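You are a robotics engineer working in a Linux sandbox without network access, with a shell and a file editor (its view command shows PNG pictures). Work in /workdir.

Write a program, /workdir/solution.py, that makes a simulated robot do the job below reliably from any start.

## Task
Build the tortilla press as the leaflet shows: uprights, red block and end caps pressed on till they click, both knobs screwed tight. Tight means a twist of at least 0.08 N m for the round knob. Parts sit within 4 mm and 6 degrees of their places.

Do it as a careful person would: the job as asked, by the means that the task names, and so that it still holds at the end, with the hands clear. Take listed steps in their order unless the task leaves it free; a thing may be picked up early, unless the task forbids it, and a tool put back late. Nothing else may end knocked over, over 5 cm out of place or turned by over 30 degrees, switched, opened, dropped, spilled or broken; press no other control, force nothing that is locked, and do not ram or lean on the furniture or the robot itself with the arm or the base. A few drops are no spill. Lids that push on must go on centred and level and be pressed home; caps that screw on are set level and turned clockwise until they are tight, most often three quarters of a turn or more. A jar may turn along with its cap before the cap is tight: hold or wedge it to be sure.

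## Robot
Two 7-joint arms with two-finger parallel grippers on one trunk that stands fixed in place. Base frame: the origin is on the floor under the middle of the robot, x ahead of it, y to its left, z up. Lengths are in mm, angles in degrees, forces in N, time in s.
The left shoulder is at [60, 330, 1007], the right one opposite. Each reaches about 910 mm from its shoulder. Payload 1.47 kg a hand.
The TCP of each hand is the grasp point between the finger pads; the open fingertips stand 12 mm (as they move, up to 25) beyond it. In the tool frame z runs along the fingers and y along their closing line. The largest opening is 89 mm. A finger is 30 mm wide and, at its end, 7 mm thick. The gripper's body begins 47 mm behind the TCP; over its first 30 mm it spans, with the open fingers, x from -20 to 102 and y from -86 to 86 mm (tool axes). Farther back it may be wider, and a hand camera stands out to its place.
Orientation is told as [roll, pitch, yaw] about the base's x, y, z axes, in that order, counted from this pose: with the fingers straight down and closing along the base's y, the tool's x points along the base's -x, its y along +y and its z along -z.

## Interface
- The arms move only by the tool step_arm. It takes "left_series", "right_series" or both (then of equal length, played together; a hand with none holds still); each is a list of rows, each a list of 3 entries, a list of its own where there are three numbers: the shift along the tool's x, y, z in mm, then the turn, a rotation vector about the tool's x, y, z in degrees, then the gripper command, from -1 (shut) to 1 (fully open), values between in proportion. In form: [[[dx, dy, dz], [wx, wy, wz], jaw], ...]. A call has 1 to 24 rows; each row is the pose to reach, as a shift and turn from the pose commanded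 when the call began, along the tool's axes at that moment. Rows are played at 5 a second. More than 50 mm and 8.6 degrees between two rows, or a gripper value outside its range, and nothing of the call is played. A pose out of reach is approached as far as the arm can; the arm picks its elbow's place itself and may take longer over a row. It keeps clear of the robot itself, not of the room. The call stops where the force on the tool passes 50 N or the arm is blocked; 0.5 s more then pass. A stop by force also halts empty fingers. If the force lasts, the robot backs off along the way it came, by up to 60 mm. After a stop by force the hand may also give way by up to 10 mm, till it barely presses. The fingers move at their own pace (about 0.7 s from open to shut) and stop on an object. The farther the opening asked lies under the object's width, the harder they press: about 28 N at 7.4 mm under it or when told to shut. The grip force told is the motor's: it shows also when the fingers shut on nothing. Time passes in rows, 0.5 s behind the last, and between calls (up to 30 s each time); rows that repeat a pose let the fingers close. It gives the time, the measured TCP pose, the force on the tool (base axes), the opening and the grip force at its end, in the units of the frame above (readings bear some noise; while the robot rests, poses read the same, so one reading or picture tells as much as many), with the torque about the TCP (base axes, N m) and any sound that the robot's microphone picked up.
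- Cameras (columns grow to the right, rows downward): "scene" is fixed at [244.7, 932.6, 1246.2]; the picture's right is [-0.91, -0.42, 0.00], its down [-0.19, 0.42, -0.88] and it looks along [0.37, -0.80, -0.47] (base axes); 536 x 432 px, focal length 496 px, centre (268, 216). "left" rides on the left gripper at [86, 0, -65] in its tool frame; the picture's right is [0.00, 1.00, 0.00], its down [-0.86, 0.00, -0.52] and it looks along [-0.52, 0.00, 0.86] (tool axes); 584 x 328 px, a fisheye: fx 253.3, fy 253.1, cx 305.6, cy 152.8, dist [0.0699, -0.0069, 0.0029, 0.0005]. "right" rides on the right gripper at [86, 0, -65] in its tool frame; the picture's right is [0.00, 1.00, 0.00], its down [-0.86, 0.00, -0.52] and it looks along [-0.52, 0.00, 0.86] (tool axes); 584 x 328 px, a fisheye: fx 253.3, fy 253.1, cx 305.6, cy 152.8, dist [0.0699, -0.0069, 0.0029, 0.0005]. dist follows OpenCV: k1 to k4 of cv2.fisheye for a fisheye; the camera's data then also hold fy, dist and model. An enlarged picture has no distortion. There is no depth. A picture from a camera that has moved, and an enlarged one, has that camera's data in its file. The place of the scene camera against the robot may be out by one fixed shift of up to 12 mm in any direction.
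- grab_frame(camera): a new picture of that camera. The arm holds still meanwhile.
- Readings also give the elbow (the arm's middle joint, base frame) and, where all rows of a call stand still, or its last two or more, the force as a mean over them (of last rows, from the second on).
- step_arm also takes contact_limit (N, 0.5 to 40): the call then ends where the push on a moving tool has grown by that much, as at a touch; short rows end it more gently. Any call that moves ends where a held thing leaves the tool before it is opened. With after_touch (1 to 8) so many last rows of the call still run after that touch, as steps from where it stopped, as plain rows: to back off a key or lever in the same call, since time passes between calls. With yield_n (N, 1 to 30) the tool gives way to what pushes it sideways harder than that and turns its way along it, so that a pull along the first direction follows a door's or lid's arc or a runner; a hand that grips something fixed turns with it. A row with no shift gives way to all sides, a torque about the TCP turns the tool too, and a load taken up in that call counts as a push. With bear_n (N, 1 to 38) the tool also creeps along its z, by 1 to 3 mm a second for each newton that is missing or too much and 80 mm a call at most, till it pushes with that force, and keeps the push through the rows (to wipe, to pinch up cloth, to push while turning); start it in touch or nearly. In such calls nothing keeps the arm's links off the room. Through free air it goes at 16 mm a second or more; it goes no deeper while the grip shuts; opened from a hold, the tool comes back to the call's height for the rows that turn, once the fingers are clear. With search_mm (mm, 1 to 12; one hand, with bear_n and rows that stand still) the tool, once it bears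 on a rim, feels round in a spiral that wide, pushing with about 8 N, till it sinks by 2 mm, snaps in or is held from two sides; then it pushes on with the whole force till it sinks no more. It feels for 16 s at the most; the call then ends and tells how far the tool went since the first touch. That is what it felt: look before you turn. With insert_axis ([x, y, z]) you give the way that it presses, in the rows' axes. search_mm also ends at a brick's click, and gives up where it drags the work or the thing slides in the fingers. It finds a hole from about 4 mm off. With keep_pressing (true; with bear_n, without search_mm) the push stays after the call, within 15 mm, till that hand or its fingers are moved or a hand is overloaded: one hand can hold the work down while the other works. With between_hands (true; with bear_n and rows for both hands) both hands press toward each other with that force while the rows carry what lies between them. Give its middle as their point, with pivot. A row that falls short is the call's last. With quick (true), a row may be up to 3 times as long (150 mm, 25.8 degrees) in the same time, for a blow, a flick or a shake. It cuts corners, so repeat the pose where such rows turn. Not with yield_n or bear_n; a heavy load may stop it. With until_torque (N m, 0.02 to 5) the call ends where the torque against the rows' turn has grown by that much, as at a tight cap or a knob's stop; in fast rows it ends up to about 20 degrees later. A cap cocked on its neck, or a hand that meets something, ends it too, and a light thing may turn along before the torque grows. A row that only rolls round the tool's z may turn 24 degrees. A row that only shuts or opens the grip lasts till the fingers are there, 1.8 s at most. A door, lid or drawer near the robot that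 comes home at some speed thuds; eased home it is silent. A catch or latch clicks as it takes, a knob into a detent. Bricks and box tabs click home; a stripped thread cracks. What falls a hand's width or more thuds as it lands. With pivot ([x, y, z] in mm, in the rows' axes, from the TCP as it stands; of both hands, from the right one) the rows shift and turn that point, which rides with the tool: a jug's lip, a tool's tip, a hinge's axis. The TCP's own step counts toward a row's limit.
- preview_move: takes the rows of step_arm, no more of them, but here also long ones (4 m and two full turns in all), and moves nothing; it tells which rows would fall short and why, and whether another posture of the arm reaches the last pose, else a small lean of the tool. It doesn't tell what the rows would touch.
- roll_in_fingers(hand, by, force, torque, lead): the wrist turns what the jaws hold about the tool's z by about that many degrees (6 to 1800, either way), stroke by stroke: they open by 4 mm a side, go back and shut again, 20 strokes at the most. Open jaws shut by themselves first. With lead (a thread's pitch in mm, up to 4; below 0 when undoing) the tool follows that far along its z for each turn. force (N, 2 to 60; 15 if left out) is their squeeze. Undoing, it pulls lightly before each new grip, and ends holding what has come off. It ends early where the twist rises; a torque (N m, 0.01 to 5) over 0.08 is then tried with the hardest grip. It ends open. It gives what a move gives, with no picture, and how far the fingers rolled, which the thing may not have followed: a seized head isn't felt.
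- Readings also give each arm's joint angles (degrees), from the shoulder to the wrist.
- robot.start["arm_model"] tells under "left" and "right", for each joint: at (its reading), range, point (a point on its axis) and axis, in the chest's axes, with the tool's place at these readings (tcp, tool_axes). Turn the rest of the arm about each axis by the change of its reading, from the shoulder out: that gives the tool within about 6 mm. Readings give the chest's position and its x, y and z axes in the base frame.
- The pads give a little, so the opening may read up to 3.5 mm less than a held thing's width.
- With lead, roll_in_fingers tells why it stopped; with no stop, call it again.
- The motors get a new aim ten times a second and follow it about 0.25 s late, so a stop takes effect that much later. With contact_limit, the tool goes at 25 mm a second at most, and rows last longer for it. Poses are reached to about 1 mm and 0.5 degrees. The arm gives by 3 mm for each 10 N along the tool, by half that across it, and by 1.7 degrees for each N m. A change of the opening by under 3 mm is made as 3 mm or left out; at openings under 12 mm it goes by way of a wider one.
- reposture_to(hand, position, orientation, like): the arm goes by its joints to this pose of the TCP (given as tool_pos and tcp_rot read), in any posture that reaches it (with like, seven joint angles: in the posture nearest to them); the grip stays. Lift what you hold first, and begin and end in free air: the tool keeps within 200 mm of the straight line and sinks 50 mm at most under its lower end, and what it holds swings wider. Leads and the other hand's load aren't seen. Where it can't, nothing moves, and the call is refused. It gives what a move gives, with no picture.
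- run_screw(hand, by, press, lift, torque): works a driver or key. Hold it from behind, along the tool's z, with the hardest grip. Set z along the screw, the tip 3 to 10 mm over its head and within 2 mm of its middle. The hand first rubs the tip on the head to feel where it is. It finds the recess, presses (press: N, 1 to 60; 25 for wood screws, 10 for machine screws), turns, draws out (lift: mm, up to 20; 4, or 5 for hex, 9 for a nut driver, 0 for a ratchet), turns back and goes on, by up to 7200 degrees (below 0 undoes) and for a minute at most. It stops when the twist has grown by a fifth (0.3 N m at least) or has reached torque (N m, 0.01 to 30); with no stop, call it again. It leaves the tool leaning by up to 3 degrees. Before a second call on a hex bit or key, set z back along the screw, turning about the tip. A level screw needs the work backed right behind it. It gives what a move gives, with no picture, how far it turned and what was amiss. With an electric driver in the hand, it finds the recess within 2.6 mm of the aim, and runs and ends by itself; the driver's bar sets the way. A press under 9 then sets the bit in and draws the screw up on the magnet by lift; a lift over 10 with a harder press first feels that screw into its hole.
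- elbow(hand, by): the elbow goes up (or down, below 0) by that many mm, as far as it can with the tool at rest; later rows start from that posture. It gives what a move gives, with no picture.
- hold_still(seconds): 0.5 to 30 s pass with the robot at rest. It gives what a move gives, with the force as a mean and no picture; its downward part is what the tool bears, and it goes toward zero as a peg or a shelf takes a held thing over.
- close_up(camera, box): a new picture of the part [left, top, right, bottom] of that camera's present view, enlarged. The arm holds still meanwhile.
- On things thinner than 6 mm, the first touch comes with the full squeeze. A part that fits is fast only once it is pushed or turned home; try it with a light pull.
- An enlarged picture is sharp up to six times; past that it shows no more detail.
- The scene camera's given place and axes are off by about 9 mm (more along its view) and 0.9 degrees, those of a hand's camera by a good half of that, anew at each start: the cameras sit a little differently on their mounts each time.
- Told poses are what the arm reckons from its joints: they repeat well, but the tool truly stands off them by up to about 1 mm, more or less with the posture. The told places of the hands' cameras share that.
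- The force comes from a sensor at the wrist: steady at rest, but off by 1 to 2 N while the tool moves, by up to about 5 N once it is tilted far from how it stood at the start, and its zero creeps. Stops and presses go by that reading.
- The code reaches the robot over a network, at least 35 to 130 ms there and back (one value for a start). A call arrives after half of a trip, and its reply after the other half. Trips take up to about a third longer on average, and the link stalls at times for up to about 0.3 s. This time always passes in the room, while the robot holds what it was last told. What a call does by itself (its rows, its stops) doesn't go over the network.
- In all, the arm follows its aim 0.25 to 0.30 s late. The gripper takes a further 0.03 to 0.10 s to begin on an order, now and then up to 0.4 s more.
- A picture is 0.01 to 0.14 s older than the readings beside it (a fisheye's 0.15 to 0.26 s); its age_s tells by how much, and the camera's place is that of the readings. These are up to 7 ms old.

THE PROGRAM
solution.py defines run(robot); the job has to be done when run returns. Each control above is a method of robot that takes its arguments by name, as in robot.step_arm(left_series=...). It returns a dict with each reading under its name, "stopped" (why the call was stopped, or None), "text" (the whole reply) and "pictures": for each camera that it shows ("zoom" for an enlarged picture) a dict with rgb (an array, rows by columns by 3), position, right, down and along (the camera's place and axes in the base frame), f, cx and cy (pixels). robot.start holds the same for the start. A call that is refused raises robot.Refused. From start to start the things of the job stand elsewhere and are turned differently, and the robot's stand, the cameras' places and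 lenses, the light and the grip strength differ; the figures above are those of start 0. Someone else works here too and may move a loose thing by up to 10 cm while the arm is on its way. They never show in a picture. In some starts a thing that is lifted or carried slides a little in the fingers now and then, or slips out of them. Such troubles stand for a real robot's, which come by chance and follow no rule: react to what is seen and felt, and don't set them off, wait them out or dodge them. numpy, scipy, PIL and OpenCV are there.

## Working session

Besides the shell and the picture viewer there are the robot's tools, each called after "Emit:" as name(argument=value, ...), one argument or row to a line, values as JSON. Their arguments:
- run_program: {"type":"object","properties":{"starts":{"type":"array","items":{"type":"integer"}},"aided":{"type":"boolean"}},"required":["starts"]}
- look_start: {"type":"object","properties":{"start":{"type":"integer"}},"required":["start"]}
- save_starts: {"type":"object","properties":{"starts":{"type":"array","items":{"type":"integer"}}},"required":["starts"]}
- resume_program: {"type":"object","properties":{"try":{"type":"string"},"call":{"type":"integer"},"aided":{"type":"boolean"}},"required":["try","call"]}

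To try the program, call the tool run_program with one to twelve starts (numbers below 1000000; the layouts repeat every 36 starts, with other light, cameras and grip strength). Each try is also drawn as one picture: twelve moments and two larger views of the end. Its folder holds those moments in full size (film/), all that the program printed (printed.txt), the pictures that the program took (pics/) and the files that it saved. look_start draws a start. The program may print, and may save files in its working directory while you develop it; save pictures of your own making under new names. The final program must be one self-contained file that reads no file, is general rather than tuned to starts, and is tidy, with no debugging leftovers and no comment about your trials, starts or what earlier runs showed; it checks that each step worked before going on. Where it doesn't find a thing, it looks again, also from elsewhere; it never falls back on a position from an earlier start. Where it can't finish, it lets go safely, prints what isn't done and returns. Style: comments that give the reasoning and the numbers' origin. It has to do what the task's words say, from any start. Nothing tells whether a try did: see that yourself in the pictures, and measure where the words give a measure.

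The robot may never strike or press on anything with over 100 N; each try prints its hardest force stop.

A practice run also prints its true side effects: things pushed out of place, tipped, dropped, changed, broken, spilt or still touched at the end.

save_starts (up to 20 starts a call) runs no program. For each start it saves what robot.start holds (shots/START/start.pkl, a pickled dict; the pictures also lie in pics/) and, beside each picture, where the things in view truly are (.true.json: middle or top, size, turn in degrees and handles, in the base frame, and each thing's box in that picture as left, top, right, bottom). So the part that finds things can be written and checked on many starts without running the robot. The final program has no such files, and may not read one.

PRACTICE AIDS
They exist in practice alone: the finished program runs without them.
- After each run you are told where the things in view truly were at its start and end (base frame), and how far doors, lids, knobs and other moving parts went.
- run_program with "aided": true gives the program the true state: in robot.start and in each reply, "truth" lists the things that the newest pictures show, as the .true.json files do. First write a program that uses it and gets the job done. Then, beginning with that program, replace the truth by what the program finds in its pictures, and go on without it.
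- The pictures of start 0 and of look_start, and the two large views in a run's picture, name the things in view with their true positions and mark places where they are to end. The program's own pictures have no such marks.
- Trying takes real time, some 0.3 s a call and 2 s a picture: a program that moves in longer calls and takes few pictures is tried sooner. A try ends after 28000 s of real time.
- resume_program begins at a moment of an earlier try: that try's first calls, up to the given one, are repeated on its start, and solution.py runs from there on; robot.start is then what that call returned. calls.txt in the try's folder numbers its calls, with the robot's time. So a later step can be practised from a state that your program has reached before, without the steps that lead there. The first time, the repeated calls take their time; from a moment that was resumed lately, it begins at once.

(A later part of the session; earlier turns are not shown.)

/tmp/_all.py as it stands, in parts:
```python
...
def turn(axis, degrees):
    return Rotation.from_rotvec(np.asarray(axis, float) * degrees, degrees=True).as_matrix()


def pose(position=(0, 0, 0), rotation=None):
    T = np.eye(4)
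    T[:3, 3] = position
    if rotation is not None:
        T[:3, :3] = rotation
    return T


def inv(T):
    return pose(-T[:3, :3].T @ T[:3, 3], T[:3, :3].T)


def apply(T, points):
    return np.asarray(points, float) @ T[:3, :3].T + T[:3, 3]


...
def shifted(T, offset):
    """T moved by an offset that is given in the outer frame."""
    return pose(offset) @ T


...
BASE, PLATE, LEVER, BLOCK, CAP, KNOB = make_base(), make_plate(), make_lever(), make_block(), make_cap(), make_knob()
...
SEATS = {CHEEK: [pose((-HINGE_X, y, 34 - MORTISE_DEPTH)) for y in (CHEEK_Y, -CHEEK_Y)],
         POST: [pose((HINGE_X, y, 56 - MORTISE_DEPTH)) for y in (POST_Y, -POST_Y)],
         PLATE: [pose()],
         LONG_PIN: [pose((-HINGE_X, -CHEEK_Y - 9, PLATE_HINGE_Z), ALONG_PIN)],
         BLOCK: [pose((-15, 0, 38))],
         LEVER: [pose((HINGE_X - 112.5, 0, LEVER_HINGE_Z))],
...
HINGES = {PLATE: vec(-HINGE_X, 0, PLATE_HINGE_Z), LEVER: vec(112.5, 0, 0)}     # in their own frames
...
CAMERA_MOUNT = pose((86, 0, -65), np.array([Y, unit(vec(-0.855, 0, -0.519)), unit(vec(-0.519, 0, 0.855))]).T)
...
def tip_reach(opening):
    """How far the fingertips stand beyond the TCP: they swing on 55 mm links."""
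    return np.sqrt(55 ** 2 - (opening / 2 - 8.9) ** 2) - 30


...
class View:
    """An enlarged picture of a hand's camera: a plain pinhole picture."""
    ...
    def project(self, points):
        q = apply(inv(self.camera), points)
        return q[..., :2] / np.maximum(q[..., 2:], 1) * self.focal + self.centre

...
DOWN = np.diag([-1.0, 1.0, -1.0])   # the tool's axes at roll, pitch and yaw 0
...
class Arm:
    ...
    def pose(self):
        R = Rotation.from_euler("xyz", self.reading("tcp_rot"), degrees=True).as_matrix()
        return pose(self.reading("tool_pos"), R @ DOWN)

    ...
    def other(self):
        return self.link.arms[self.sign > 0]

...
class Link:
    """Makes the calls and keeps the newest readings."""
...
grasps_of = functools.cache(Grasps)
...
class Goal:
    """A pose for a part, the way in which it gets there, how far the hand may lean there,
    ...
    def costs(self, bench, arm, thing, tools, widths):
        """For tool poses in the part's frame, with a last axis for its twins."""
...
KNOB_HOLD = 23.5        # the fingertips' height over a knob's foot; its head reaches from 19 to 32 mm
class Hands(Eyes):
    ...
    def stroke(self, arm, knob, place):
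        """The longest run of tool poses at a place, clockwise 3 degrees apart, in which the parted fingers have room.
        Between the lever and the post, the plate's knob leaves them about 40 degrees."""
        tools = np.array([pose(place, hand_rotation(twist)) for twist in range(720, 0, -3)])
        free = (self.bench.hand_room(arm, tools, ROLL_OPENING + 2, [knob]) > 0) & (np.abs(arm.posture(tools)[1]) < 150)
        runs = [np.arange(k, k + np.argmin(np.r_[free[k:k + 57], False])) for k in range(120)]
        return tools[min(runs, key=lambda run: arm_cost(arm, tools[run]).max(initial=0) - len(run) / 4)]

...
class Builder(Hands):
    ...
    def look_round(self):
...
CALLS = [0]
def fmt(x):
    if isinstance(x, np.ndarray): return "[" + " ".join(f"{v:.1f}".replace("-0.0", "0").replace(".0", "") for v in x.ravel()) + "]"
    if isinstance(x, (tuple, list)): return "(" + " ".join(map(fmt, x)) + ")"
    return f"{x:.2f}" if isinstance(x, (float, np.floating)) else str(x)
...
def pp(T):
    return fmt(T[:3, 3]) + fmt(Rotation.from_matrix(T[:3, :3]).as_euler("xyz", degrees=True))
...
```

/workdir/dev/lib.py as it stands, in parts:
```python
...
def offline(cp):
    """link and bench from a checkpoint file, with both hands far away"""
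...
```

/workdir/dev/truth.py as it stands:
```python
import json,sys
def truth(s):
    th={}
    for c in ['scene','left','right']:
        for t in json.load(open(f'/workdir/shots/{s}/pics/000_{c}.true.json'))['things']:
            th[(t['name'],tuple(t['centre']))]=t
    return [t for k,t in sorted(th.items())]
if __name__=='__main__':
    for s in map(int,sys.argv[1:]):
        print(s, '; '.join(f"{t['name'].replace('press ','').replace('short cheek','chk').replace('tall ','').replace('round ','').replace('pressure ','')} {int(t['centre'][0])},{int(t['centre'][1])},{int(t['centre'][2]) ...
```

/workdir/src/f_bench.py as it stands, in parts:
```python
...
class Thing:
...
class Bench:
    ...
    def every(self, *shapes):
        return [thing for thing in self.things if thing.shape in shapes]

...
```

View /workdir/runs/039_start26/film.png

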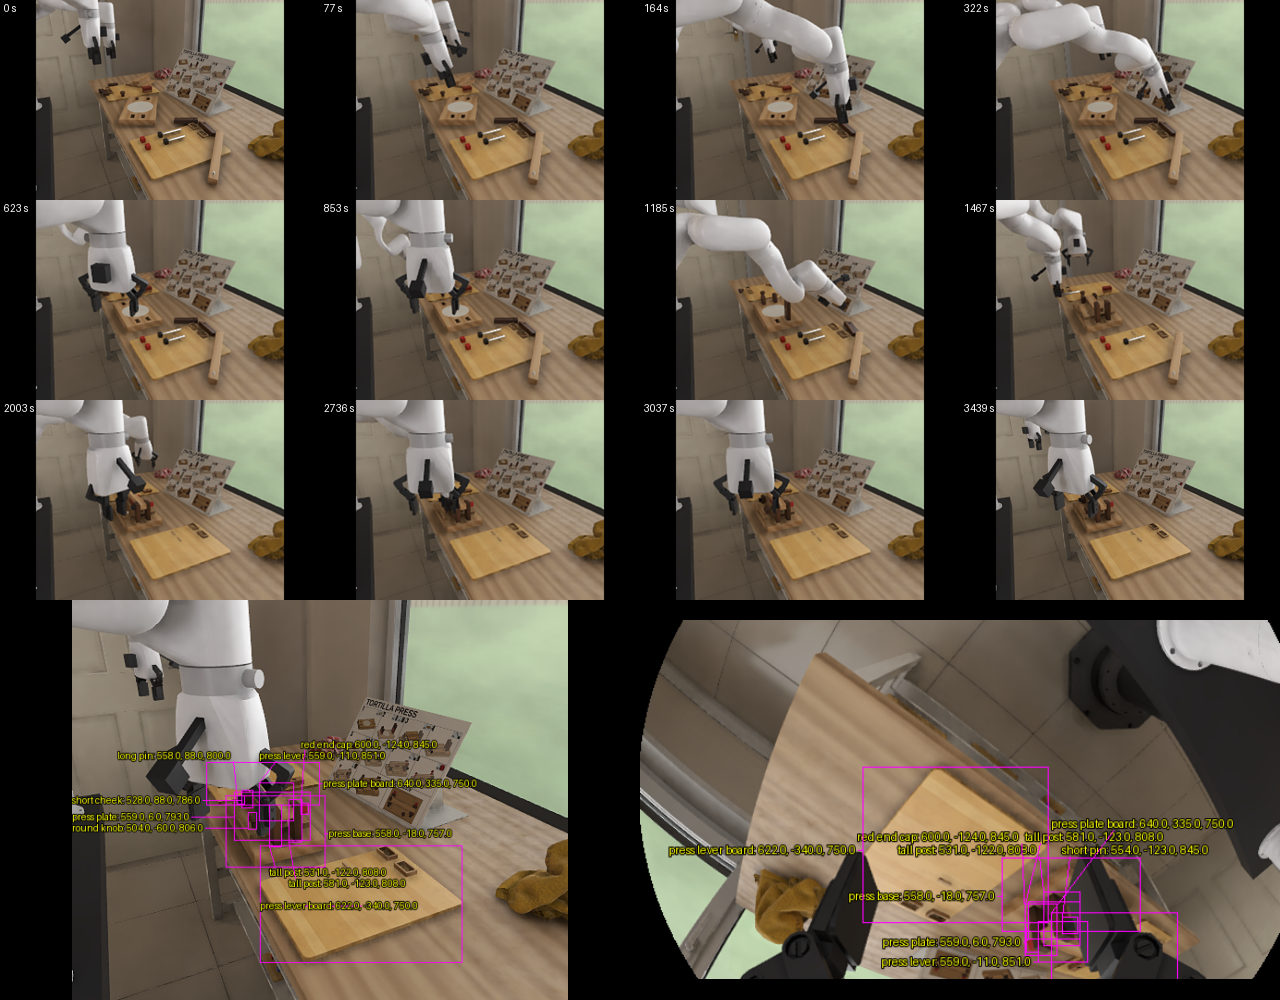

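```bash
cd /workdir && sed -n 1,235p src/g_plan.py
```

```text
# ----------------------------------------------------------------------------
# Choosing a grasp, and a place to lay a part down where one grasp will not do
# ----------------------------------------------------------------------------
LEAN_LIMIT = 62     # beyond this the wrist comes down to the table
REGRASP_COST = 5    # all costs are about 1 for what is a little awkward
APPROACH = 36.0     # the fingers come and go along their length over this distance
RELEASE_PLAY = 9    # they open by this much to let a part go
SKEWS = tuple(itertools.product((0, -12, 12, -24, 24, -36, 36, -45, 45), (0, -10, 10)))


class Grasps:
    """All ways to hold a shape, as tool poses in its frame; [k, t] is way k on its twin t."""

    def __init__(self, shape):
        rows = []
        for axis, width, points in shape.holds:
            tip = tip_reach(width)
            pad = np.array([(x, width / 2 - 1.2, tip - z)
                            for x in np.arange(-13.5, 14, 3) for z in np.arange(1.5, 39, 3)])
            balls = hand_balls(width + 8)
            sides = (1,) if shape is KNOB else (1, -1)      # a knob's twins hold the other side already
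            for point, a, past, side in itertools.product(points, range(0, 360, 15),
                                                          (-6, -3, 0, 3, 6.5, 12, 18), sides):
                z = turn(axis, a) @ np.roll(axis, 1)
                G = pose(point + (past - tip) * z, np.array([np.cross(side * axis, z), side * axis, z]).T)
                touching = apply(G, pad[shape.distance(apply(G, pad)) < 0] * (1, 0, 1))
                area = 9 * len(touching)
                if area < 80 or (shape.distance(apply(G, balls[:, :3])) - balls[:, 3] - 4 * balls[:, 4]).min() < 3:
                    continue
                contact = touching.mean(0)
                # Two pads of 28 N at a friction of 0.5 hold 28 N mm for each mm that the contact spreads.
                spread = np.linalg.norm(touching - contact, axis=1).mean()
                strain = 0.01 * shape.grams * (np.linalg.norm(contact - shape.middle) + 5) / (28 * spread)
                rows.append((G, width, area, apply(inv(G), contact), 250 / area + 4 * strain))
        tools, self.widths, self.areas, self.contacts, self.costs = map(np.array, zip(*rows))
        self.tools = np.array(shape.twins)[None] @ tools[:, None]


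grasps_of = functools.cache(Grasps)


def lean(tools):
    return np.degrees(np.arccos(np.clip(-tools[..., 2, 2], -1, 1)))


def arm_cost(arm, tools, lean_limit=LEAN_LIMIT):
    """Grows as the hand leans, the arm nears its full length or folds up, and the last joint nears its stop."""
    stretch, roll, wrist = arm.posture(tools)
    cost = (lean(tools) / 45) ** 2 + (np.maximum(np.abs(roll) - 120, 0) / 40) ** 2
    cost += (np.maximum(stretch - 0.86, 0) / 0.06) ** 2 + (np.maximum(0.5 - stretch, 0) / 0.1) ** 2
    cost += (np.maximum(-arm.sign * wrist[..., 1] - 0.5 * (wrist[..., 0] - 250), 0) / 80) ** 2     # across the trunk
    cost += (np.maximum(290 - np.hypot(wrist[..., 0], 0.7 * wrist[..., 1]), 0) / 25) ** 2           # close before it
    if arm.other.busy:  # seen from above, the two arms have to stay apart from the shoulders to the hands
        def outline(arm, tools):
            hub = tools[..., :2, 3] - WRIST_BACK * tools[..., :2, 2]
            return hub[..., None, :] + np.linspace(0, 0.7, 6)[:, None] * (arm.shoulder[:2] - hub)[..., None, :]

        between = outline(arm, tools)[..., None, :] - outline(arm.other, arm.other.pose)
        apart = np.linalg.norm(between, axis=-1).min((-1, -2))
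        cost += (np.maximum(210 - apart, 0) / 20) ** 2
    return np.where((lean(tools) > lean_limit) | (stretch > 0.99) | (stretch < 0.36), np.inf, cost)


def hand_cost(bench, arm, tools, widths, play, thing, lean_limit=LEAN_LIMIT, way_in=None):
    """The cost of each tool pose with the fingers open by play round the thing, and of getting there
    along the fingers. The thing itself is left out; with way_in, the shut hand also comes that way."""
    cost = arm_cost(arm, tools, lean_limit)
    if way_in is not None:
        cost = np.maximum(cost, arm_cost(arm, pose(-way_in) @ tools, lean_limit))
    for width in np.unique(widths):
        room = np.full(len(tools), FAR)
        moves = [(width, 0 * Z, 0)] + [(width + play, 0 * Z, back) for back in (0, APPROACH / 2, APPROACH)]
        for opening, offset, back in moves + ([] if way_in is None else [(width, -way_in, 0)]):
            left = np.flatnonzero((widths == width) & np.isfinite(cost) & (room > 1.5))
            if len(left):
                there = pose(offset) @ tools[left] @ pose((0, 0, -back))
                room[left] = np.minimum(room[left], bench.hand_room(arm, there, opening, [thing]))
        cost += np.where(widths != width, 0, np.where(room > 1.5, 2.5 / np.maximum(room, 1), np.inf))
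    return cost


class Goal:
    """A pose for a part, the way in which it gets there, how far the hand may lean there,
    and the point of the part that the hand's camera should see meanwhile."""

    def __init__(self, T, way_in=-20 * Z, lean_limit=LEAN_LIMIT, watch=None):
        self.T, self.way_in, self.lean_limit, self.watch = T, way_in, lean_limit, watch

    def costs(self, bench, arm, thing, tools, widths):
        """For tool poses in the part's frame, with a last axis for its twins."""
        stack, widths = (self.T @ tools).reshape(-1, 4, 4), np.repeat(widths, tools.shape[-3])
        cost = hand_cost(bench, arm, stack, widths, RELEASE_PLAY, thing, self.lean_limit, self.way_in)
        if self.watch is not None:
            point = apply(self.T, self.watch)
            sight = np.einsum("nji,nj->ni", stack[:, :3, :3], point - stack[:, :3, 3]) - CAMERA_MOUNT[:3, 3]
            # The camera sees from -5 to 68 degrees off the fingers' line.
            off_axis = np.abs(np.degrees(np.arctan2(-sight[:, 0], sight[:, 2])) - 32)
            cost += np.minimum((np.maximum(off_axis - 32, 0) / 5) ** 2, 4)
            spot, eyes = point - self.way_in, (stack @ CAMERA_MOUNT)[:, :3, 3] - self.way_in
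            cost += 2 * ~in_sight(eyes, spot, bench.screens([thing], spot))
        return cost.reshape(tools.shape[:-2])


def resting(shape, up, yaw, spot):
    """The pose of a shape that lies on a spot with its direction up pointing upward."""
    R = turn(Z, yaw) @ aligning(up, Z)
    return pose(np.r_[spot[:2] - (R @ shape.middle)[:2], spot[2] - (shape.corners @ R.T)[:, 2].min()], R)


def free_spot(bench, thing):
    """The roomiest flat place for a part, on the base's disc, a board or the table between them."""
    spots = [bench.press[:3, 3]]
    for board in bench.every(PLATE_BOARD, LEVER_BOARD):
        inset = min(thing.shape.radius, 70) + 5
        spots += [apply(board.T, (x, y, 0)) for x in np.linspace(inset - 165, 165 - inset, 9)
                  for y in np.linspace(inset - 120, 120 - inset, 7)]
    spots = np.array(spots)
    flats = bench.every(PLATE_BOARD, LEVER_BOARD, BASE)
    room = bench.room(spots + 15 * Z, flats + [thing], table=False) - thing.shape.radius
    for board in flats:
        for low, high in board.shape.boxes[1:]:
            fitting = apply(board.T, (low + high) / 2)
            room = np.minimum(room, np.linalg.norm(spots - fitting, axis=1) - 25 - thing.shape.radius)
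    # Both the part's own side and a point 540 mm ahead, where a hand can lean every way, are near.
    handy = vec(540, np.clip(thing.middle[1], -330, 330), 0)
    return spots[np.argmax(np.minimum(room, 60) - 0.15 * np.linalg.norm((spots - handy)[:, :2], axis=1))]


def stopovers(bench, thing):
    """The poses in which a part can be laid on the free spot. A long one may fit there only some ways round."""
    shape, spot = thing.shape, free_spot(bench, thing)
    # One grip turns a part by 90 degrees, and a knob on its head needs 107. Let go level, it sinks by the rest itself.
    ups = shape.rests + [Y] * int(shape is KNOB and thing.T[2, 2] < -0.5)
    poses = np.array([resting(shape, up, yaw, spot) for up in ups
                      for yaw in (range(0, 360, 30) if abs(up[2]) < 1 or len(shape.twins) < 24 else [0])])
    room = bench.room(apply_each(poses, shape.samples[::2, :3]) + 5 * Z, [thing]).min(1)
    return [Goal(T) for T in poses[room >= min(room.max(), 3)]]


def pick_options(bench, arm, thing, skew=(0, 0)):
    """For each way to hold the thing: the cost of taking it so, the tool pose and the opening to come with.
    skew turns the hand out of true, about the vertical and about the level line along the pads;
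    the shutting fingers then turn the part. That is a last resort, as it may shove what lies beside it."""
    grasps = grasps_of(thing.shape)
    count, twins = grasps.tools.shape[:2]
    tools, widths = (thing.T @ grasps.tools).reshape(-1, 4, 4), np.repeat(grasps.widths, twins)
    plays = [(16, 0), (9, 1.5)]
    if any(skew):
        contacts = np.einsum("nij,nj->ni", tools[:, :3, :3], np.repeat(grasps.contacts, twins, 0)) + tools[:, :3, 3]
        R = turn(Z, skew[0]) @ turn(unit(np.cross(Z, tools[:, :3, 1])), skew[1])
        tools[:, :3, 3] = contacts + np.einsum("nij,nj->ni", R, tools[:, :3, 3] - contacts)
        tools[:, :3, :3] = R @ tools[:, :3, :3]
        plays = [(14 + 0.75 * abs(skew[0]) + 0.3 * abs(skew[1]), 2 + 0.1 * abs(skew[0]) + 0.2 * abs(skew[1]))]
    costs = np.array([hand_cost(bench, arm, tools, widths, play, thing) + extra for play, extra in plays])
    best = costs.min(0).reshape(count, twins).argmin(1) + twins * np.arange(count)
    openings = widths + np.array(plays)[costs.argmin(0), 0]
    # A tilt of 10 degrees raises one pad by 6 mm, and turned fingers would push the end of a part away.
    unsafe = grasps.areas < 80 + 12 * abs(skew[1])
    if skew[0]:
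        off_middle = np.linalg.norm(contacts[best] - thing.middle, axis=1)
        unsafe |= off_middle > thing.shape.radius - 14 - 18 * np.tan(np.radians(abs(skew[0])))
    cost = np.where(unsafe, np.inf, costs.min(0)[best] + grasps.costs)
    return cost, tools[best], openings[best], grasps.tools.reshape(-1, 4, 4)[best]


class Plan:
    def __init__(self, cost, arm, thing, tool, opening, grasp, width, goal):
        self.cost, self.arm, self.thing, self.opening, self.width, self.goal = cost, arm, thing, opening, width, goal
        self.tool = inv(thing.T) @ tool     # where the tool goes, in the part's frame
        self.in_hand = inv(grasp)           # where the part then is, in the tool frame


def plan_move(bench, arms, things, goal, shun=(), stops=True, skews=((0, 0),)):
    """The cheapest first move of one of the things toward the goal, with up to two stopovers; or None.
    shun: tool poses that have failed."""
    grasps = grasps_of(things[0].shape)
    picks = functools.cache(functools.partial(pick_options, bench))

    def place_costs(place, thing):
        return np.array([place.costs(bench, arm, thing, grasps.tools, grasps.widths).min(1) for arm in arms])

    def cheapest(things, targets):
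        plans = []
        for thing, (a, arm), skew in itertools.product(things, enumerate(arms), skews):
            cost, tools, openings, holds = picks(arm, thing, skew)
            for failed in shun:     # a trace over 2.9 is a turn of under 18 degrees
                cost = cost + 6 * (np.einsum("nij,ij->n", tools[:, :3, :3], failed[:3, :3]) > 2.9)
            for place, costs, rest in targets:
                k = np.argmin(cost + costs[a])
                plans.append(Plan(cost[k] + costs[a, k] + rest, arm, thing, tools[k], openings[k],
                                  holds[k], grasps.widths[k], place))
        return min(plans, key=lambda plan: plan.cost)

    direct = (goal, place_costs(goal, things[0] if len(things) == 1 else None), 0)
    plan = cheapest(things, [direct])
    if plan.cost > REGRASP_COST + 4 and stops:
        thing = min(things, key=lambda thing: min(picks(arm, thing, skew)[0].min() for arm in arms for skew in skews))
        places = stopovers(bench, thing)
        costs = np.array([place_costs(place, thing) for place in places])
        rest = (costs + direct[1] + grasps.costs).min((1, 2)) + REGRASP_COST
        hops = np.array([(costs + c + grasps.costs).min((1, 2)) for c in costs]) + REGRASP_COST
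        targets = [direct, *zip(places, costs, np.minimum(rest, (hops + rest).min(1)))]
        plan = min(plan, cheapest([thing], targets), key=lambda plan: plan.cost)
    return plan if np.isfinite(plan.cost) else None


# ----------------------------------------------------------------------------
# Pushing a part to where it can be taken. The hand reaches far only by leaning outward, and it can
# lean only along its pads; so a far part has to point at the robot. Others lie too close together.
# ----------------------------------------------------------------------------
def slide(thing, point, way):
    """The poses, 5 mm apart, of a lying part whose point is pushed along a level way, for as long as the finger
    stays within 40 degrees of square to its side. It bears on its corners, so the friction of the table
    acts as if it were gathered on a ring through them."""
    T, ring = thing.T, thing.shape.radius
    for pushed in range(0, 90, 5):
        before, touch = thing.shape.distance(apply(inv(T), point + np.outer((pushed - 5, pushed), way)))
        if before - touch < 5 * np.cos(np.radians(40)):
            return
        middle = apply(T, thing.shape.middle)
        lever = (point + pushed * way - middle) * (1, 1, 0)
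        shift = 5 * (ring ** 2 * way + lever * (lever @ way)) / (ring ** 2 + lever @ lever)
        T = pose(middle + shift, turn(Z, np.degrees(np.cross(lever, shift)[2]) / ring ** 2)) @ pose(-middle) @ T
        yield T


def dropped(bench, shape, T):
    """A part that has been pushed off its prop comes to lie flat on the table."""
    up = max(np.r_[T[:3, :3].T, -T[:3, :3].T], key=lambda axis: axis[2])
    flat = pose(T[:3, 3], aligning(up, Z) @ T[:3, :3])
    flat = shifted(flat, (bench.table - apply(flat, shape.corners)[:, 2].min()) * Z)
    return flat if bench.room(apply(flat, shape.samples[:, :3]), table=False).min() > 0 else T
```

```bash
cd /workdir && cat > dev/t_knobroom.py <<'EOF'
exec(open('/workdir/dev/lib.py').read())
link,bench=offline(glob.glob('runs/038_start18/cp_*the_long_pins_cap*')[0])
plate,lever,block=(bench.every(s)[0] for s in (PLATE,LEVER,BLOCK))
g=grasps_of(KNOB)
def swung(shape, yaw, dy=0, dx=0):
    h=pose(apply(SEATS[shape][0],HINGES[shape])); return pose((dx,dy,0))@h@pose(rotation=turn(Z,yaw))@inv(h)@SEATS[shape][0]
print('plate stud dy | goal cost for lever swing -2 0 2 | stroke length')
for dx in (0,2):
  for yaw in (-3,-2,-1,0,1,2,3):
    out=[];st=[]
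    for ly in (-2,0,2):
        plate.seat=swung(PLATE,yaw,0,dx); lever.seat=swung(LEVER,ly); bench.press=bench.press
        stud=plate.seat@inv(SEATS[PLATE][0])@SEATS[KNOB][0]
        P=bench.press
        goal=Goal(P@shifted(stud,6*Z),P[:3,:3]@(-12*Z),32,0*Z)
        out.append(min(goal.costs(bench,a,None,g.tools,g.widths).min() for a in link.arms))
        b=Builder(link,bench); k=Thing(KNOB,P@stud)
        st.append(max(len(b.stroke(a,k,np.r_[k.T[:2,3],k.T[2,3]+KNOB_HOLD+tip_reach(30)])) for a in link.arms))
    print(dx,yaw,fmt((stud-SEATS[KNOB][0])[:3,3]),fmt(np.array(out)),st)
EOF
python3 dev/t_knobroom.py; grep -h "measure plate\|measure lever" runs/038_start*/log.txt | awk '{print $2,$3,$4,$5,$6,$7,$8,$9}' | head -0; for s in 20 18 6 7 19 2 36 40; do grep -A3 "the long pins cap" runs/038_start$s/log.txt | grep "measure" | cut -c1-90 | tr '\n' ' '; echo; done
```

```text
plate stud dy | goal cost for lever swing -2 0 2 | stroke length
0 -3 [-3 -7.8 0] [0.1 0.1 0.1] [30, 26, 23]
0 -2 [-1.9 -5.2 0] [0.1 0.1 0.1] [25, 22, 19]
0 -1 [-0.9 -2.6 0] [0.1 0.1 0.1] [20, 18, 15]
0 0 [0 0 0] [0.2 0.2 0.2] [17, 15, 13]
0 1 [0.9 2.6 0] [0.2 0.2 0.2] [14, 12, 10]
0 2 [1.8 5.3 0] [0.2 0.2 0.2] [10, 9, 7]
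0 3 [2.6 7.9 0] [0.2 0.3 0.3] [8, 6, 4]
2 -3 [-1 -7.8 0] [0.1 0.1 0.1] [29, 25, 23]
2 -2 [0.1 -5.2 0] [0.1 0.1 0.1] [24, 21, 18]
2 -1 [1.1 -2.6 0] [0.1 0.1 0.1] [20, 18, 15]
2 0 [2 0 0] [0.2 0.2 0.2] [17, 15, 13]
2 1 [2.9 2.6 0] [0.2 0.2 0.2] [14, 12, 10]
2 2 [3.8 5.3 0] [0.2 0.2 0.3] [10, 9, 7]
2 3 [4.6 7.9 0] [0.2 0.3 0.3] [8, 6, 4]


  measure plate 0.74 [-0.1 0.2 1.4][0.2 -0.1 -0.3] 0.71 


  measure plate 0.77 [-0.1 0.9 1.5][-0.1 -0.3 0.4] 0.76 

  measure plate 0.77 [0 0.3 1.8][0.1 -0.2 0] 0.74 
```

```bash
cd /workdir && python3 - <<'EOF'
import glob, json, numpy as np
d='runs/039_start26'
rows=[l.split() for l in open(d+'/calls.txt')]
cu=[r for r in rows if r[3]=='close_up']
files=sorted(glob.glob(d+'/pics/*zoom*.png'), key=lambda f:int(f.split('/')[-1].split('_')[0]))
for r,f in zip(cu,files):
    j=json.load(open(f[:-4]+'.json')); j=j.get('camera',j) if isinstance(j.get('camera'),dict) else j
    p,a=np.array(j['position']),np.array(j['along']); q=p+a*(765-p[2])/a[2]
    if int(r[0])<960 and 815<j['f']<880:
        print(r[1],f.split('/')[-1][:-9],q[:2].round().astype(int).tolist(),int(j['f']),end=' | ')
EOF
echo; sed -n '/^def search/,/^def base_in/p' src/h_find.py | head -120; grep -n "^def " src/h_find.py
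```

```text
347.5 258 [590, 267] 834 | 352.6 263 [591, 224] 838 | 359.7 268 [483, 406] 838 | 369.9 276 [484, 372] 838 | 382.3 285 [461, 411] 839 | 391.9 290 [461, 367] 838 | 413.5 304 [591, 269] 828 | 418.6 309 [592, 224] 839 | 426.5 315 [559, 278] 833 | 435.2 320 [559, 215] 833 | 441.4 324 [536, 247] 838 | 505.5 364 [462, 490] 830 | 753.3 524 [595, 76] 835 | 809.4 564 [485, 461] 863 | 888.7 619 [531, 77] 841 | 1033.0 707 [585, -110] 831 | 1317.4 839 [536, -111] 832 | 1442.1 938 [670, -249] 859 | 1517.4 990 [735, 248] 831 | 1539.7 1001 [589, 6] 844 | 
def search(bench, chart, shape, count, floors):
    """Adds up to count things of a shape that the chart shows to the bench."""
    found = []
    for quality, T in candidates(bench, chart, Thing(shape, None), count, floors):
        apart = all(shape.distance(apply(inv(other.T) @ T, shape.core)).min() > 1 for other in found)
        phantom = any(kind is shape and np.linalg.norm(apply(T, shape.middle) - place) < 15
                      for kind, place in bench.phantoms)
        if quality > LIKELY and len(found) < count and apart and not phantom:
            found.append(Thing(shape, T))
            found[-1].quality = quality  # DEBUG
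    bench.things += found


def find_furniture(bench, chart):
    """Adds the leaflet and the two boards to the bench. All three face the robot."""
    def options(shape):
        results = candidates(bench, chart, Thing(shape, None), 1, [bench.table], (-30, 30))
        return [(quality, [Thing(shape, T)]) for quality, T in results if quality > 0.35] + [(0, [])]

    # The boards differ only in their fittings, so they are told apart as a pair.
    pairs = [(q + r, a + b) for (q, a), (r, b) in itertools.product(options(PLATE_BOARD), options(LEVER_BOARD))
             if not (a and b and gap(a[0].T, b[0].T)[0] < 230)]
    bench.things += best_of(pairs)[1] + options(LEAFLET)[0][1]


def find_clutter(bench, chart):
    """Marks the gloves and cloths that lie about, by their strong colours."""
    maps = chart.layer(bench.table + 40)
    gaudy = cv2.blur(np.maximum(*(maps[DIRECTIONS + COLOURS.index(name)] for name in ("gaudy", "red"))), (12, 12))
    cells = np.argwhere(gaudy[::12, ::12] > 110)[:, ::-1]
    spots = np.c_[chart.low + CELL * 12 * cells, np.full(len(cells), bench.table)]
    bench.things += [Thing(CLUTTER, pose(spot)) for spot in spots[bench.room(spots + 10 * Z, table=False) > 35]]


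def base_in(view):
111:def colour_share(shape, T, views, screens):
133:def judge(bench, thing, T, views, spread=(5, 5, 4, 8, 8, 6), spans=(6, 3, 1.5)):
151:def engaged(shape, T, seats=None):
160:def variants(shape, T):
171:def settle(bench, thing, T, views):
191:def candidates(bench, chart, thing, count, floors, yaws=(0, 360)):
203:def search(bench, chart, shape, count, floors):
216:def find_furniture(bench, chart):
228:def find_clutter(bench, chart):
237:def base_in(view):
262:def mount_from(views, near, guess):
```

```bash
cd /workdir && sed -n 100,202p src/h_find.py; python3 - <<'EOF'
from PIL import Image
ims=[Image.open(f'/workdir/runs/039_start26/pics/{n}_zoom.png').resize((300,300)) for n in (258,263,268,276,285,290,304,309,315,320,324,1737)]
W=Image.new('RGB',(1800,600))
for k,im in enumerate(ims): W.paste(im,(300*(k%6),300*(k//6)))
W.save('/tmp/k26.png')
EOF
```

```text
            score = self.match(members or alone(shape), T)
            which[score > best] = k
            best = np.maximum(best, score)
        found = []
        for _ in range(count):
            j, i = np.unravel_index(best.argmax(), best.shape)
            found.append((best[j, i], shifted(poses[which[j, i]], np.r_[self.low + CELL * vec(i + 0.5, j + 0.5), 0])))
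            cv2.circle(best, (int(i), int(j)), int(np.clip(0.5 * shape.radius, 10, 30) / CELL), 0, -1)
        return found


def colour_share(shape, T, views, screens):
    """How well the pictures show the shape's colours on it, and its own colour nowhere just outside it; 0 to 1."""
    on, off = [], []
    for view in views:
        eye = apply(inv(T), view.camera[:3, 3])

        def seen(points, colours, weights):
            shown = view.shows(apply(T, points), 2, screens)
            u, v = np.round(view.project(apply(T, points[shown]))).astype(int).T
            return np.c_[view.colours[v, u, colours[shown].astype(int)] / 255, weights[shown]]

        spots = shape.seen_spots(eye)
        on.append(seen(spots[:, :3], spots[:, 3], spots[:, 4]))
        points, along = shape.edges(eye)[:2]
        across = 3 * unit(np.cross(along, eye - points))
        beside = np.r_[points + across, points - across]
        beside = beside[~shape.hides(2 * beside - eye, eye, 2)]
        off.append(seen(beside, np.full(len(beside), COLOURS.index(shape.colour)), np.ones(len(beside))))
    on, off = (rows[:, 0] @ rows[:, 1] / max(rows[:, 1].sum(), 1) for rows in map(np.concatenate, (on, off)))
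    return on - off * (shape.colour in ("brown", "red", "black", "yellow"))


def judge(bench, thing, T, views, spread=(5, 5, 4, 8, 8, 6), spans=(6, 3, 1.5)):
    """Fits the thing from the guess T. Returns how good the result is, up to 1, and the pose."""
    shape, screens = thing.shape, bench.screens([thing], apply(T, thing.shape.middle))
    if shape is LEAFLET:    # its edges tell little about its height and slope
        spread = (8, 8, 0.5, 0.2, 0.2, 4)
    edges, T = fit(alone(shape), T, views, spread, spans, screens)
    quality = 0.7 * edges + 0.3 * colour_share(shape, T, views, screens)
    if shape.holds and not engaged(shape, inv(bench.press) @ T):
        # It can neither float nor lie inside something else. The boards' frames are hollow, so they may be entered.
        outline = apply(T, np.r_[shape.corners, shape.samples[::2, :3], shape.core])
        sunk = -bench.room(outline, [thing] + bench.every(*FLAT_THINGS)).min()
        quality -= 0.06 * (max(sunk - 2.5, 0) + max(bench.room(outline, [thing]).min() - 4, 0))
        # A part that no picture shows whole is easily made up of other things' edges, or of the leaflet's print.
        leaflets = [(LEAFLET, leaflet.T) for leaflet in bench.every(LEAFLET)]
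        quality -= 0.3 * (1 - np.any([view.shows(outline, 3, leaflets) for view in views], 0).mean())
    return quality, T


def engaged(shape, T, seats=None):
    """Whether a part at T in the press frame is at one of its seats, or well on its way into it."""
    low, high = (-shape.corners[:, 2].max() + 3, 3) if shape in (LONG_PIN, SHORT_PIN) else (-3, ENTRY[shape] - 2)
    twist = 50 if shape in (LONG_PIN, SHORT_PIN, CAP) else 15
    return any(np.linalg.norm(local[:2, 3]) < 4 + 0.05 * shape.radius and low < local[2, 3] < high
               and angle(local[:3, 2], Z) < 10 and min(gap(local, twin)[1] for twin in shape.twins) < twist
               for local in (inv(seat) @ T for seat in seats or SEATS[shape]))


def variants(shape, T):
    """Poses that look much like T from above: propped up on an edge or a frame, or slid along its length."""
    middle = apply(T, shape.middle)
    long = T[:3, np.argmax(np.ptp(shape.corners, axis=0))]
    long = unit(long * (1, 1, 0)) if abs(long[2]) < 0.7 else T[:3, 0]
    turns = [turn(long, roll) for roll in (-28, -14, 14, 28)] + [turn(np.cross(Z, long), pitch) for pitch in (-8, 8)]
    if shape.radius > 100:
        turns = [turn(long, roll) for roll in (-18, -6, 6, 18)] + [turn(np.cross(Z, long), pitch) for pitch in (-4, 4)]
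    return [pose(middle, R) @ pose(-middle) @ T for R in turns] + [shifted(T, by * long) for by in (-10, 10)]


def settle(bench, thing, T, views):
    """Judges a guess and its variants, and returns the best."""
    middle = apply(T, thing.shape.middle)
    views = sorted((view for view in views if view.shows(apply(T, thing.shape.samples[:, :3])).mean() > 0.15),
                   key=lambda view: np.linalg.norm(view.camera[:3, 3] - middle) / view.focal ** 0.3)[:4]
    if not views:
        return 0.0, T
    best = judge(bench, thing, T, views)
    if thing.shape.holds and best[0] > 0.35:
        for _ in range(2):
            middle = apply(best[1], thing.shape.middle)
            flipped = pose(middle, turn(Z, 180)) @ pose(-middle) @ best[1]
            tries = [flipped] + variants(thing.shape, best[1])
            better = best_of(judge(bench, thing, guess, views) for guess in tries)
            if better[0] < best[0] + 0.01:
                break
            best = better
    return best


def candidates(bench, chart, thing, count, floors, yaws=(0, 360)):
    """Judged poses for a thing in the chart, the best first; enough of them to hold count things."""
    shape = thing.shape
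    guesses = [guess for up in [*shape.rests, *shape.perches]
               for guess in chart.guesses(shape, up, floors, count + 2, yaws)]
    guesses.sort(key=lambda guess: -guess[0])
    results = [settle(bench, thing, T, chart.views) for score, T in guesses[:4 * count + 4]
               if score > 0.65 * guesses[0][0]]
    log("search", shape.name, [(round(float(g[0]), 2), round(float(r[0]), 2)) for g, r in zip(guesses, results)])  # DEBUG
    return sorted(results, key=lambda result: -result[0])
```

View /tmp/k26.png

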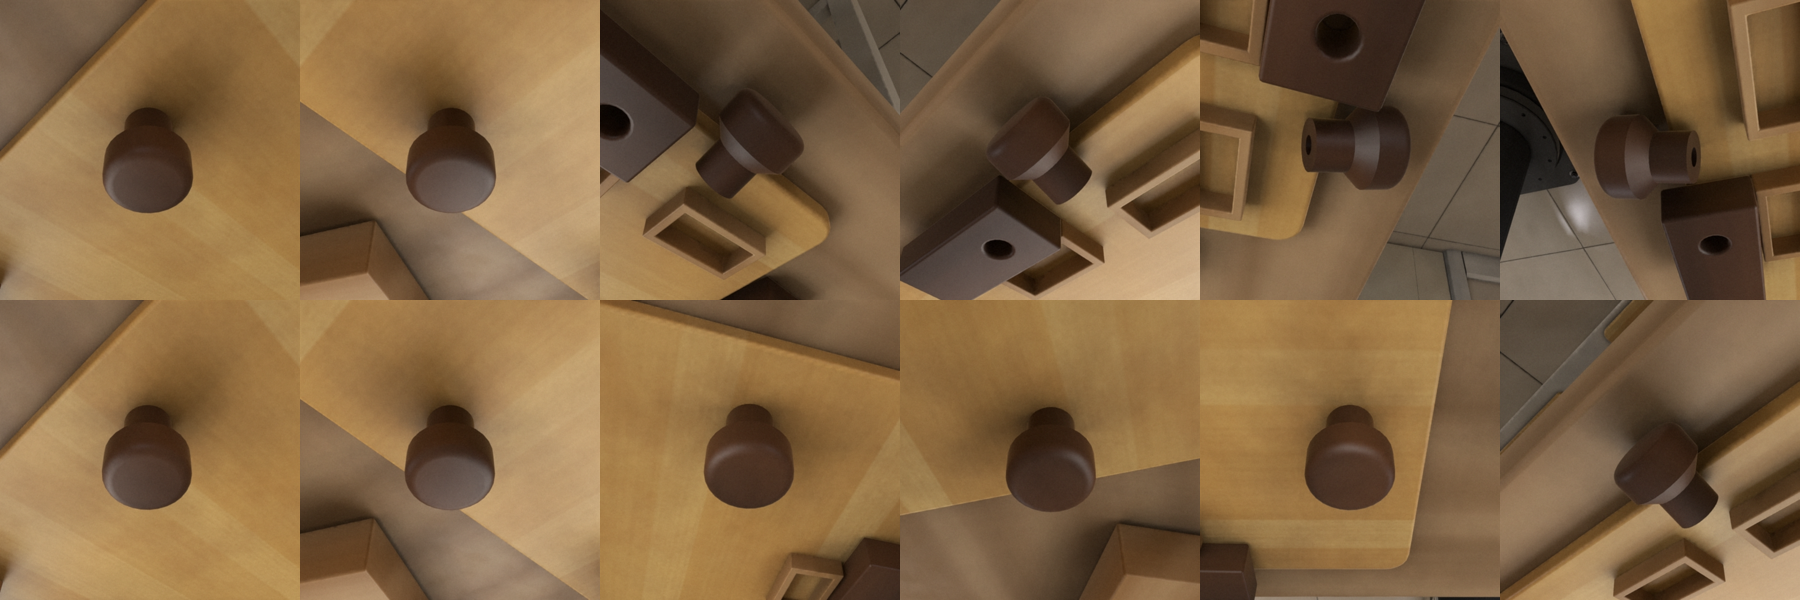

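```bash
cd /workdir && cat runs/039_start26/pics/268_zoom.json | cut -c1-600; echo; sed -n '/^class View/,/^class Body/p' src/d_vision.py | head -50; grep -n "LIKELY\s*[,=]\|SURE.*=" src/*.py | head -3; sed -n '/^def make_knob/,/^def make_/p' src/c_parts.py | head -20; grep -n "core" src/b_shape.py src/c_parts.py
```

```text
{"position": [401.8, 324.0, 876.2], "right": [-0.7075, 0.7067, -0.0007], "down": [0.4899, 0.4912, 0.7202], "along": [0.5092, 0.5092, -0.6937], "f": 838.5, "cx": 297.6, "cy": 396.6, "age_s": 0.201}

class View:
    """An enlarged picture of a hand's camera: a plain pinhole picture."""

    def __init__(self, picture, arm):
        self.arm, self.opening = arm, arm.opening  # DEBUG
        self.arm, self.tool = arm, arm.pose
        self.hands = [(hand_shape(arm.opening), arm.pose), (hand_shape(arm.other.opening, True), arm.other.pose)]
        axes = np.array([picture["right"], picture["down"], picture["along"]], float).T
        self.camera = pose(picture["position"], Rotation.from_matrix(axes).as_matrix()) @ arm.mount_error
        self.told = self.camera @ inv(arm.mount_error)  # DEBUG
        self.focal, self.centre = picture["f"], vec(picture["cx"], picture["cy"]) - 0.5
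        self.rgb = np.asarray(picture["rgb"])
        self.size = vec(*self.rgb.shape[1::-1])

    def project(self, points):
        q = apply(inv(self.camera), points)
        return q[..., :2] / np.maximum(q[..., 2:], 1) * self.focal + self.centre

    def shows(self, points, border=3, screens=()):
        """Which points are in the picture and behind neither a hand nor one of the screens."""
        uv, eye = self.project(points), self.camera[:3, 3]
        seen = ((uv > border) & (uv < self.size - 1 - border)).all(1)
        seen[seen] = in_sight(points[seen], eye, self.hands, 1.5) & in_sight(points[seen], eye, screens)
        return seen

    def blurred(self, sigma):
        return blur(self, round(2 * np.log2(sigma)))

    def colours(self):
        """How well each pixel matches each of COLOURS, 0 to 255. The camera's cast is taken out with the
        white of the base's disc, and brightness is told against the wood in the picture. The hue, from
        red (0) to yellow (1), stays the same under the white sheen that glossy faces take on."""
        r, g, b = (self.blurred(1) / self.arm.white).transpose(2, 0, 1) + 1
        hue, vivid = (g - b) / np.maximum(r - b, 3), (r - b) / r
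        wood = ramp(hue, 0.4, 0.47) * ramp(vivid, 0.12, 0.22)
        bright = r / (np.median(r[wood > 0.8]) if (wood > 0.8).mean() > 0.03 else 125)
        hole_width = 2 * int(0.04 * self.focal) + 1     # a 12 mm hole, from 150 mm or farther
        around = cv2.morphologyEx(r, cv2.MORPH_CLOSE, np.ones((hole_width, hole_width), np.uint8))
        pale = ramp(vivid, 0.22, 0.12) * ramp(bright, 0.42, 0.6)
        maps = {"wood": wood * ramp(vivid, 0.56, 0.46) * ramp(bright, 0.6, 0.85),
                "yellow": ramp(hue, 0.54, 0.59) * ramp(vivid, 0.33, 0.42),
                "brown": ramp(hue, 0.47, 0.41) * ramp(bright, 0.95, 0.75) * ramp(vivid, 0.02, 0.12)
                         * np.maximum(ramp(hue, 0.12, 0.2), ramp(vivid, 0.5, 0.35)),
                "red": ramp(hue, 0.24, 0.16) * ramp(vivid, 0.25, 0.42) * ramp(bright, 0.3, 0.5),
                "black": ramp(vivid, 0.25, 0.14) * ramp(bright, 0.6, 0.42),
                "pale": pale, "steel": ramp(vivid, 0.26, 0.14),
                "hole": ramp(r / around, 0.8, 0.55), "gaudy": ramp(vivid, 0.6, 0.68), "tinted": wood}
        return (255 * np.dstack([maps[name] for name in COLOURS])).astype(np.uint8)

src/h_find.py:8:SURE, LIKELY = 0.7, 0.5     # from near by, right poses are judged 0.75 to 0.95, wrong ones mostly under 0.65
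def make_knob():
    """Origin at the mouth of its thread. On its side it leans on head and foot, 17 degrees off level."""
    s = Shape("knob", 2)
    s.rod(0, 0, 0, 15, 9, colour="brown")
    s.rod(0, 0, 19, 30, 15, colour="brown")
    s.rods[-1] = (vec(0, 0, 24.5), 15, 7.5)     # the solid head includes its cone and its rounded top
    s.ring(vec(0, 0, 0), -Z, 9)
    s.ring(vec(0, 0, 19), -Z, 15)
    s.ring(vec(0, 0, 32), Z, 15, rounding=3)
    s.hole(vec(0, 0, 0), -Z, 3.3, 0.5)
    s.spot("brown", vec(0, 0, 32), Z, 4)
    # Held with a corner of the pads, it can be taken and laid down by a hand that leans far.
    holds = [(X, width, [vec(0, y, z) for y in (0, -9, 9)]) for width, z in ((30, 25), (18, 7))]
    return kit_part(s, "brown", 24, [Z, -Z, turn(X, -73) @ Z], holds, 10)


def make_board(name, fittings):
src/b_shape.py:74:        self.core = np.array([low + share * (high - low) for low, high in self.boxes for share in (0.3, 0.5, 0.7)]
```

```bash
cd /workdir && sed -n 60,80p src/b_shape.py && cat > dev/t_replay.py <<'EOF'
"""t_replay.py RUN START: repeats look_round on the pictures that a run took (while its decisions stay the same)"""
exec(open('/workdir/dev/lib.py').read())
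import json
d=f'/workdir/runs/{sys.argv[1]}_start{sys.argv[2]}'
files=iter(sorted(glob.glob(d+'/pics/*zoom*.png'), key=lambda f:int(f.split('/')[-1].split('_')[0])))
class F: pass
r=F(); r.start=pickle.load(open('/workdir/shots/0/start.pkl','rb'))
link=Link(r); bench=Bench(); b=Builder(link,bench)
os.makedirs('/tmp/ov',exist_ok=True); os.chdir('/tmp/ov')
def nxt(arm=None):
    f=next(files); j=json.load(open(f[:-4]+'.json')); CALLS[0]=int(f.split('/')[-1].split('_')[0])
    told=pose(j['position'],Rotation.from_matrix(np.array([j['right'],j['down'],j['along']]).T).as_matrix()); T=told@inv(CAMERA_MOUNT)
    if arm is None: arm=link.arms[int(T[1,3]+300*(-T[1,2])<(b.centre[1]))] if b.want is None else b.want
    link.last=dict(link.last); link.last.update({arm.side+'_tool_pos':T[:3,3],arm.side+'_tcp_rot':Rotation.from_matrix(T[:3,:3]@DOWN).as_euler('xyz',degrees=True),
        arm.other.side+'_tool_pos':[300,arm.other.sign*900,1100]})
    return View(dict(j,rgb=cv2.imread(f)[...,::-1].copy()),arm)
Arm.look=lambda self,point,radius: nxt(self)
b.look_from=lambda arm,point,*a: nxt(arm)
def look_at(point,*a):
    v=nxt(link.arms[int(point[1]<b.centre[1])])
    if np.linalg.norm(v.project(point)-v.size/2)>150: print('!! picture',CALLS[0],'is not of',point.round())
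    return v
b.look_at=look_at
if __name__=='__main__':
    b.look_round()
    for t in bench.things: print(t.shape.name,fmt(t.middle),pp(t.T),t.sure)
    pickle.dump(0,open('/tmp/ov/done','wb'))
EOF
time python3 dev/t_replay.py 039 26 2>&1 | sed 's/np.float64//g' | cut -c1-200 | grep -v "^clutter" | tail -48
```

```text
            for side in (-1, 1):
                self.samples.append(np.r_[x, y, z, side * Z, np.zeros(6), radius, weight, kind])
        for share, a in itertools.product((0.3, 0.7), range(0, 360, 45)) if colour else ():
            out = turn(Z, a) @ X
            self.spot(colour, vec(x, y, z0 + share * (z1 - z0)) + radius * out, out)

    def done(self):
        self.samples = np.array(self.samples).reshape(-1, 15)
        self.spots = np.array(self.spots).reshape(-1, 8)
        corners = [low + vec(*share) * (high - low) for low, high in self.boxes
                   for share in itertools.product((0, 1), repeat=3)]
        corners += [centre + turn(Z, a) @ vec(radius, 0, side * half) for centre, radius, half in self.rods
                    for a in range(0, 360, 30) for side in (-1, 1)]
        self.corners = np.array(corners)
        self.core = np.array([low + share * (high - low) for low, high in self.boxes for share in (0.3, 0.5, 0.7)]
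                             + [centre for centre, _, _ in self.rods])
        self.middle = (self.corners.min(0) + self.corners.max(0)) / 2
        self.radius = np.linalg.norm(self.corners - self.middle, axis=1).max()
        return self

    def distance(self, points):
!! picture 691 is not of [496. -93. 750.]
!! picture 707 is not of [496. 127. 750.]
!! picture 708 is not of [716. 127. 750.]
search cap ((0.84 0.84) (0.82 0.81) (0.82 0.95) (0.81 0.96) (0.77 -0.74) (0.73 0.28) (0.66 0.50) (0.66 0.54))
!! picture 712 is not of [496. 347. 750.]
!! picture 713 is not of [716. 347. 750.]
!! picture 717 is not of [496. 577. 750.]
!! picture 718 is not of [716. 577. 750.]
search cap ((0.31 0.00) (0.31 0.00) (0.31 0.00) (0.30 0.00) (0.30 0.00) (0.30 0.00) (0.30 0.00) (0.30 0.00))
!! picture 760 is not of [ 496. -313.  750.]
!! picture 768 is not of [ 716. -313.  750.]
!! picture 780 is not of [ 496. -543.  750.]
!! picture 788 is not of [ 716. -543.  750.]
search cap ((0.47 0.01) (0.46 0.17) (0.46 0.16) (0.40 -0.08) (0.39 0.47) (0.39 0.43) (0.39 -0.15) (0.38 0.00))
!! picture 792 is not of [741. 325. 750.]
!! picture 796 is not of [841. 185. 750.]
search cap ((0.31 0.00) (0.31 0.00) (0.31 0.00) (0.30 0.00) (0.30 0.00) (0.30 0.00) (0.30 0.00) (0.30 0.00))
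!! picture 812 is not of [496. -93. 750.]
!! picture 816 is not of [716. -93. 750.]
!! picture 824 is not of [496. 127. 750.]
!! picture 828 is not of [716. 127. 750.]
search cap ((0.80 0.29) (0.80 0.34) (0.63 0.63) (0.62 0.75) (0.61 0.67) (0.61 0.34) (0.54 0.50) (0.54 0.32))
!! picture 839 is not of [496. 347. 750.]
!! picture 840 is not of [716. 347. 750.]
!! picture 845 is not of [496. 577. 750.]
!! picture 846 is not of [716. 577. 750.]
search cap ((0.41 -0.30) (0.40 -0.36) (0.40 -0.30) (0.40 -0.66) (0.38 -0.36) (0.38 -0.66) (0.37 -0.66) (0.37 -0.30))
!! picture 884 is not of [ 496. -313.  750.]
!! picture 888 is not of [ 716. -313.  750.]
!! picture 901 is not of [ 496. -543.  750.]
!! picture 902 is not of [ 716. -543.  750.]
search cap ((0.48 -0.85) (0.45 -0.87) (0.38 -0.85) (0.37 0.32) (0.37 -0.83) (0.36 -0.22) (0.36 0.05) (0.36 0.02))
base [595.5 14.9 757.5] [595.5 14.9 774.5][0 0 -117.2] False
plate board [640 335.3 753.9] [640 335.3 750.9][0 -0.2 0.1] False
lever board [621.9 -339 750.7] [621.9 -339 750.7][0.2 0 0.3] False
leaflet [951.9 35.3 863.2] [862.8 25.3 742.2][0.1 27 6.5] False
plate [763.3 428 770.4] [746 413.7 751.4][0.3 0 -140.8] True
lever [709.4 -461.3 769.1] [709.4 -460.8 763.7][4.1 -4.1 46] True
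long pin [630.4 -251.5 760.5] [591.4 -251.5 760.6][-96.8 -87.9 -83.2] True
short pin [623.7 -305.4 760.1] [591.7 -305.4 760.3][-99.6 -87.7 -80.4] True
post [750.1 -187.6 755.7] [750.1 -187.6 755.7][86 7.6 57.8] True
post [796.8 -295.4 756.6] [796.8 -295.4 756.6][92.3 -19 173] True
cheek [481.6 330.3 759.3] [481.6 330.3 759.3][89.7 -2.3 178.6] True
cheek [565.8 479.6 749.6] [565.8 479.6 749.6][90.1 0.3 -97] True
block [729.8 248.6 770.4] [729.8 248.6 766.9][-0.3 -0.9 -179.9] True
knob [569.4 247.3 764.8] [569.4 247.4 748.8][0.1 0.1 15.8] True
knob [468.9 388.5 755.1] [484.8 390 756.2][95.5 -42.3 -88.6] True
cap [761.5 245.9 760.3] [761.7 246.1 751.3][0.5 -2.2 22.4] False
real	2m18.308s
user	2m17.829s
sys	0m0.715s
```

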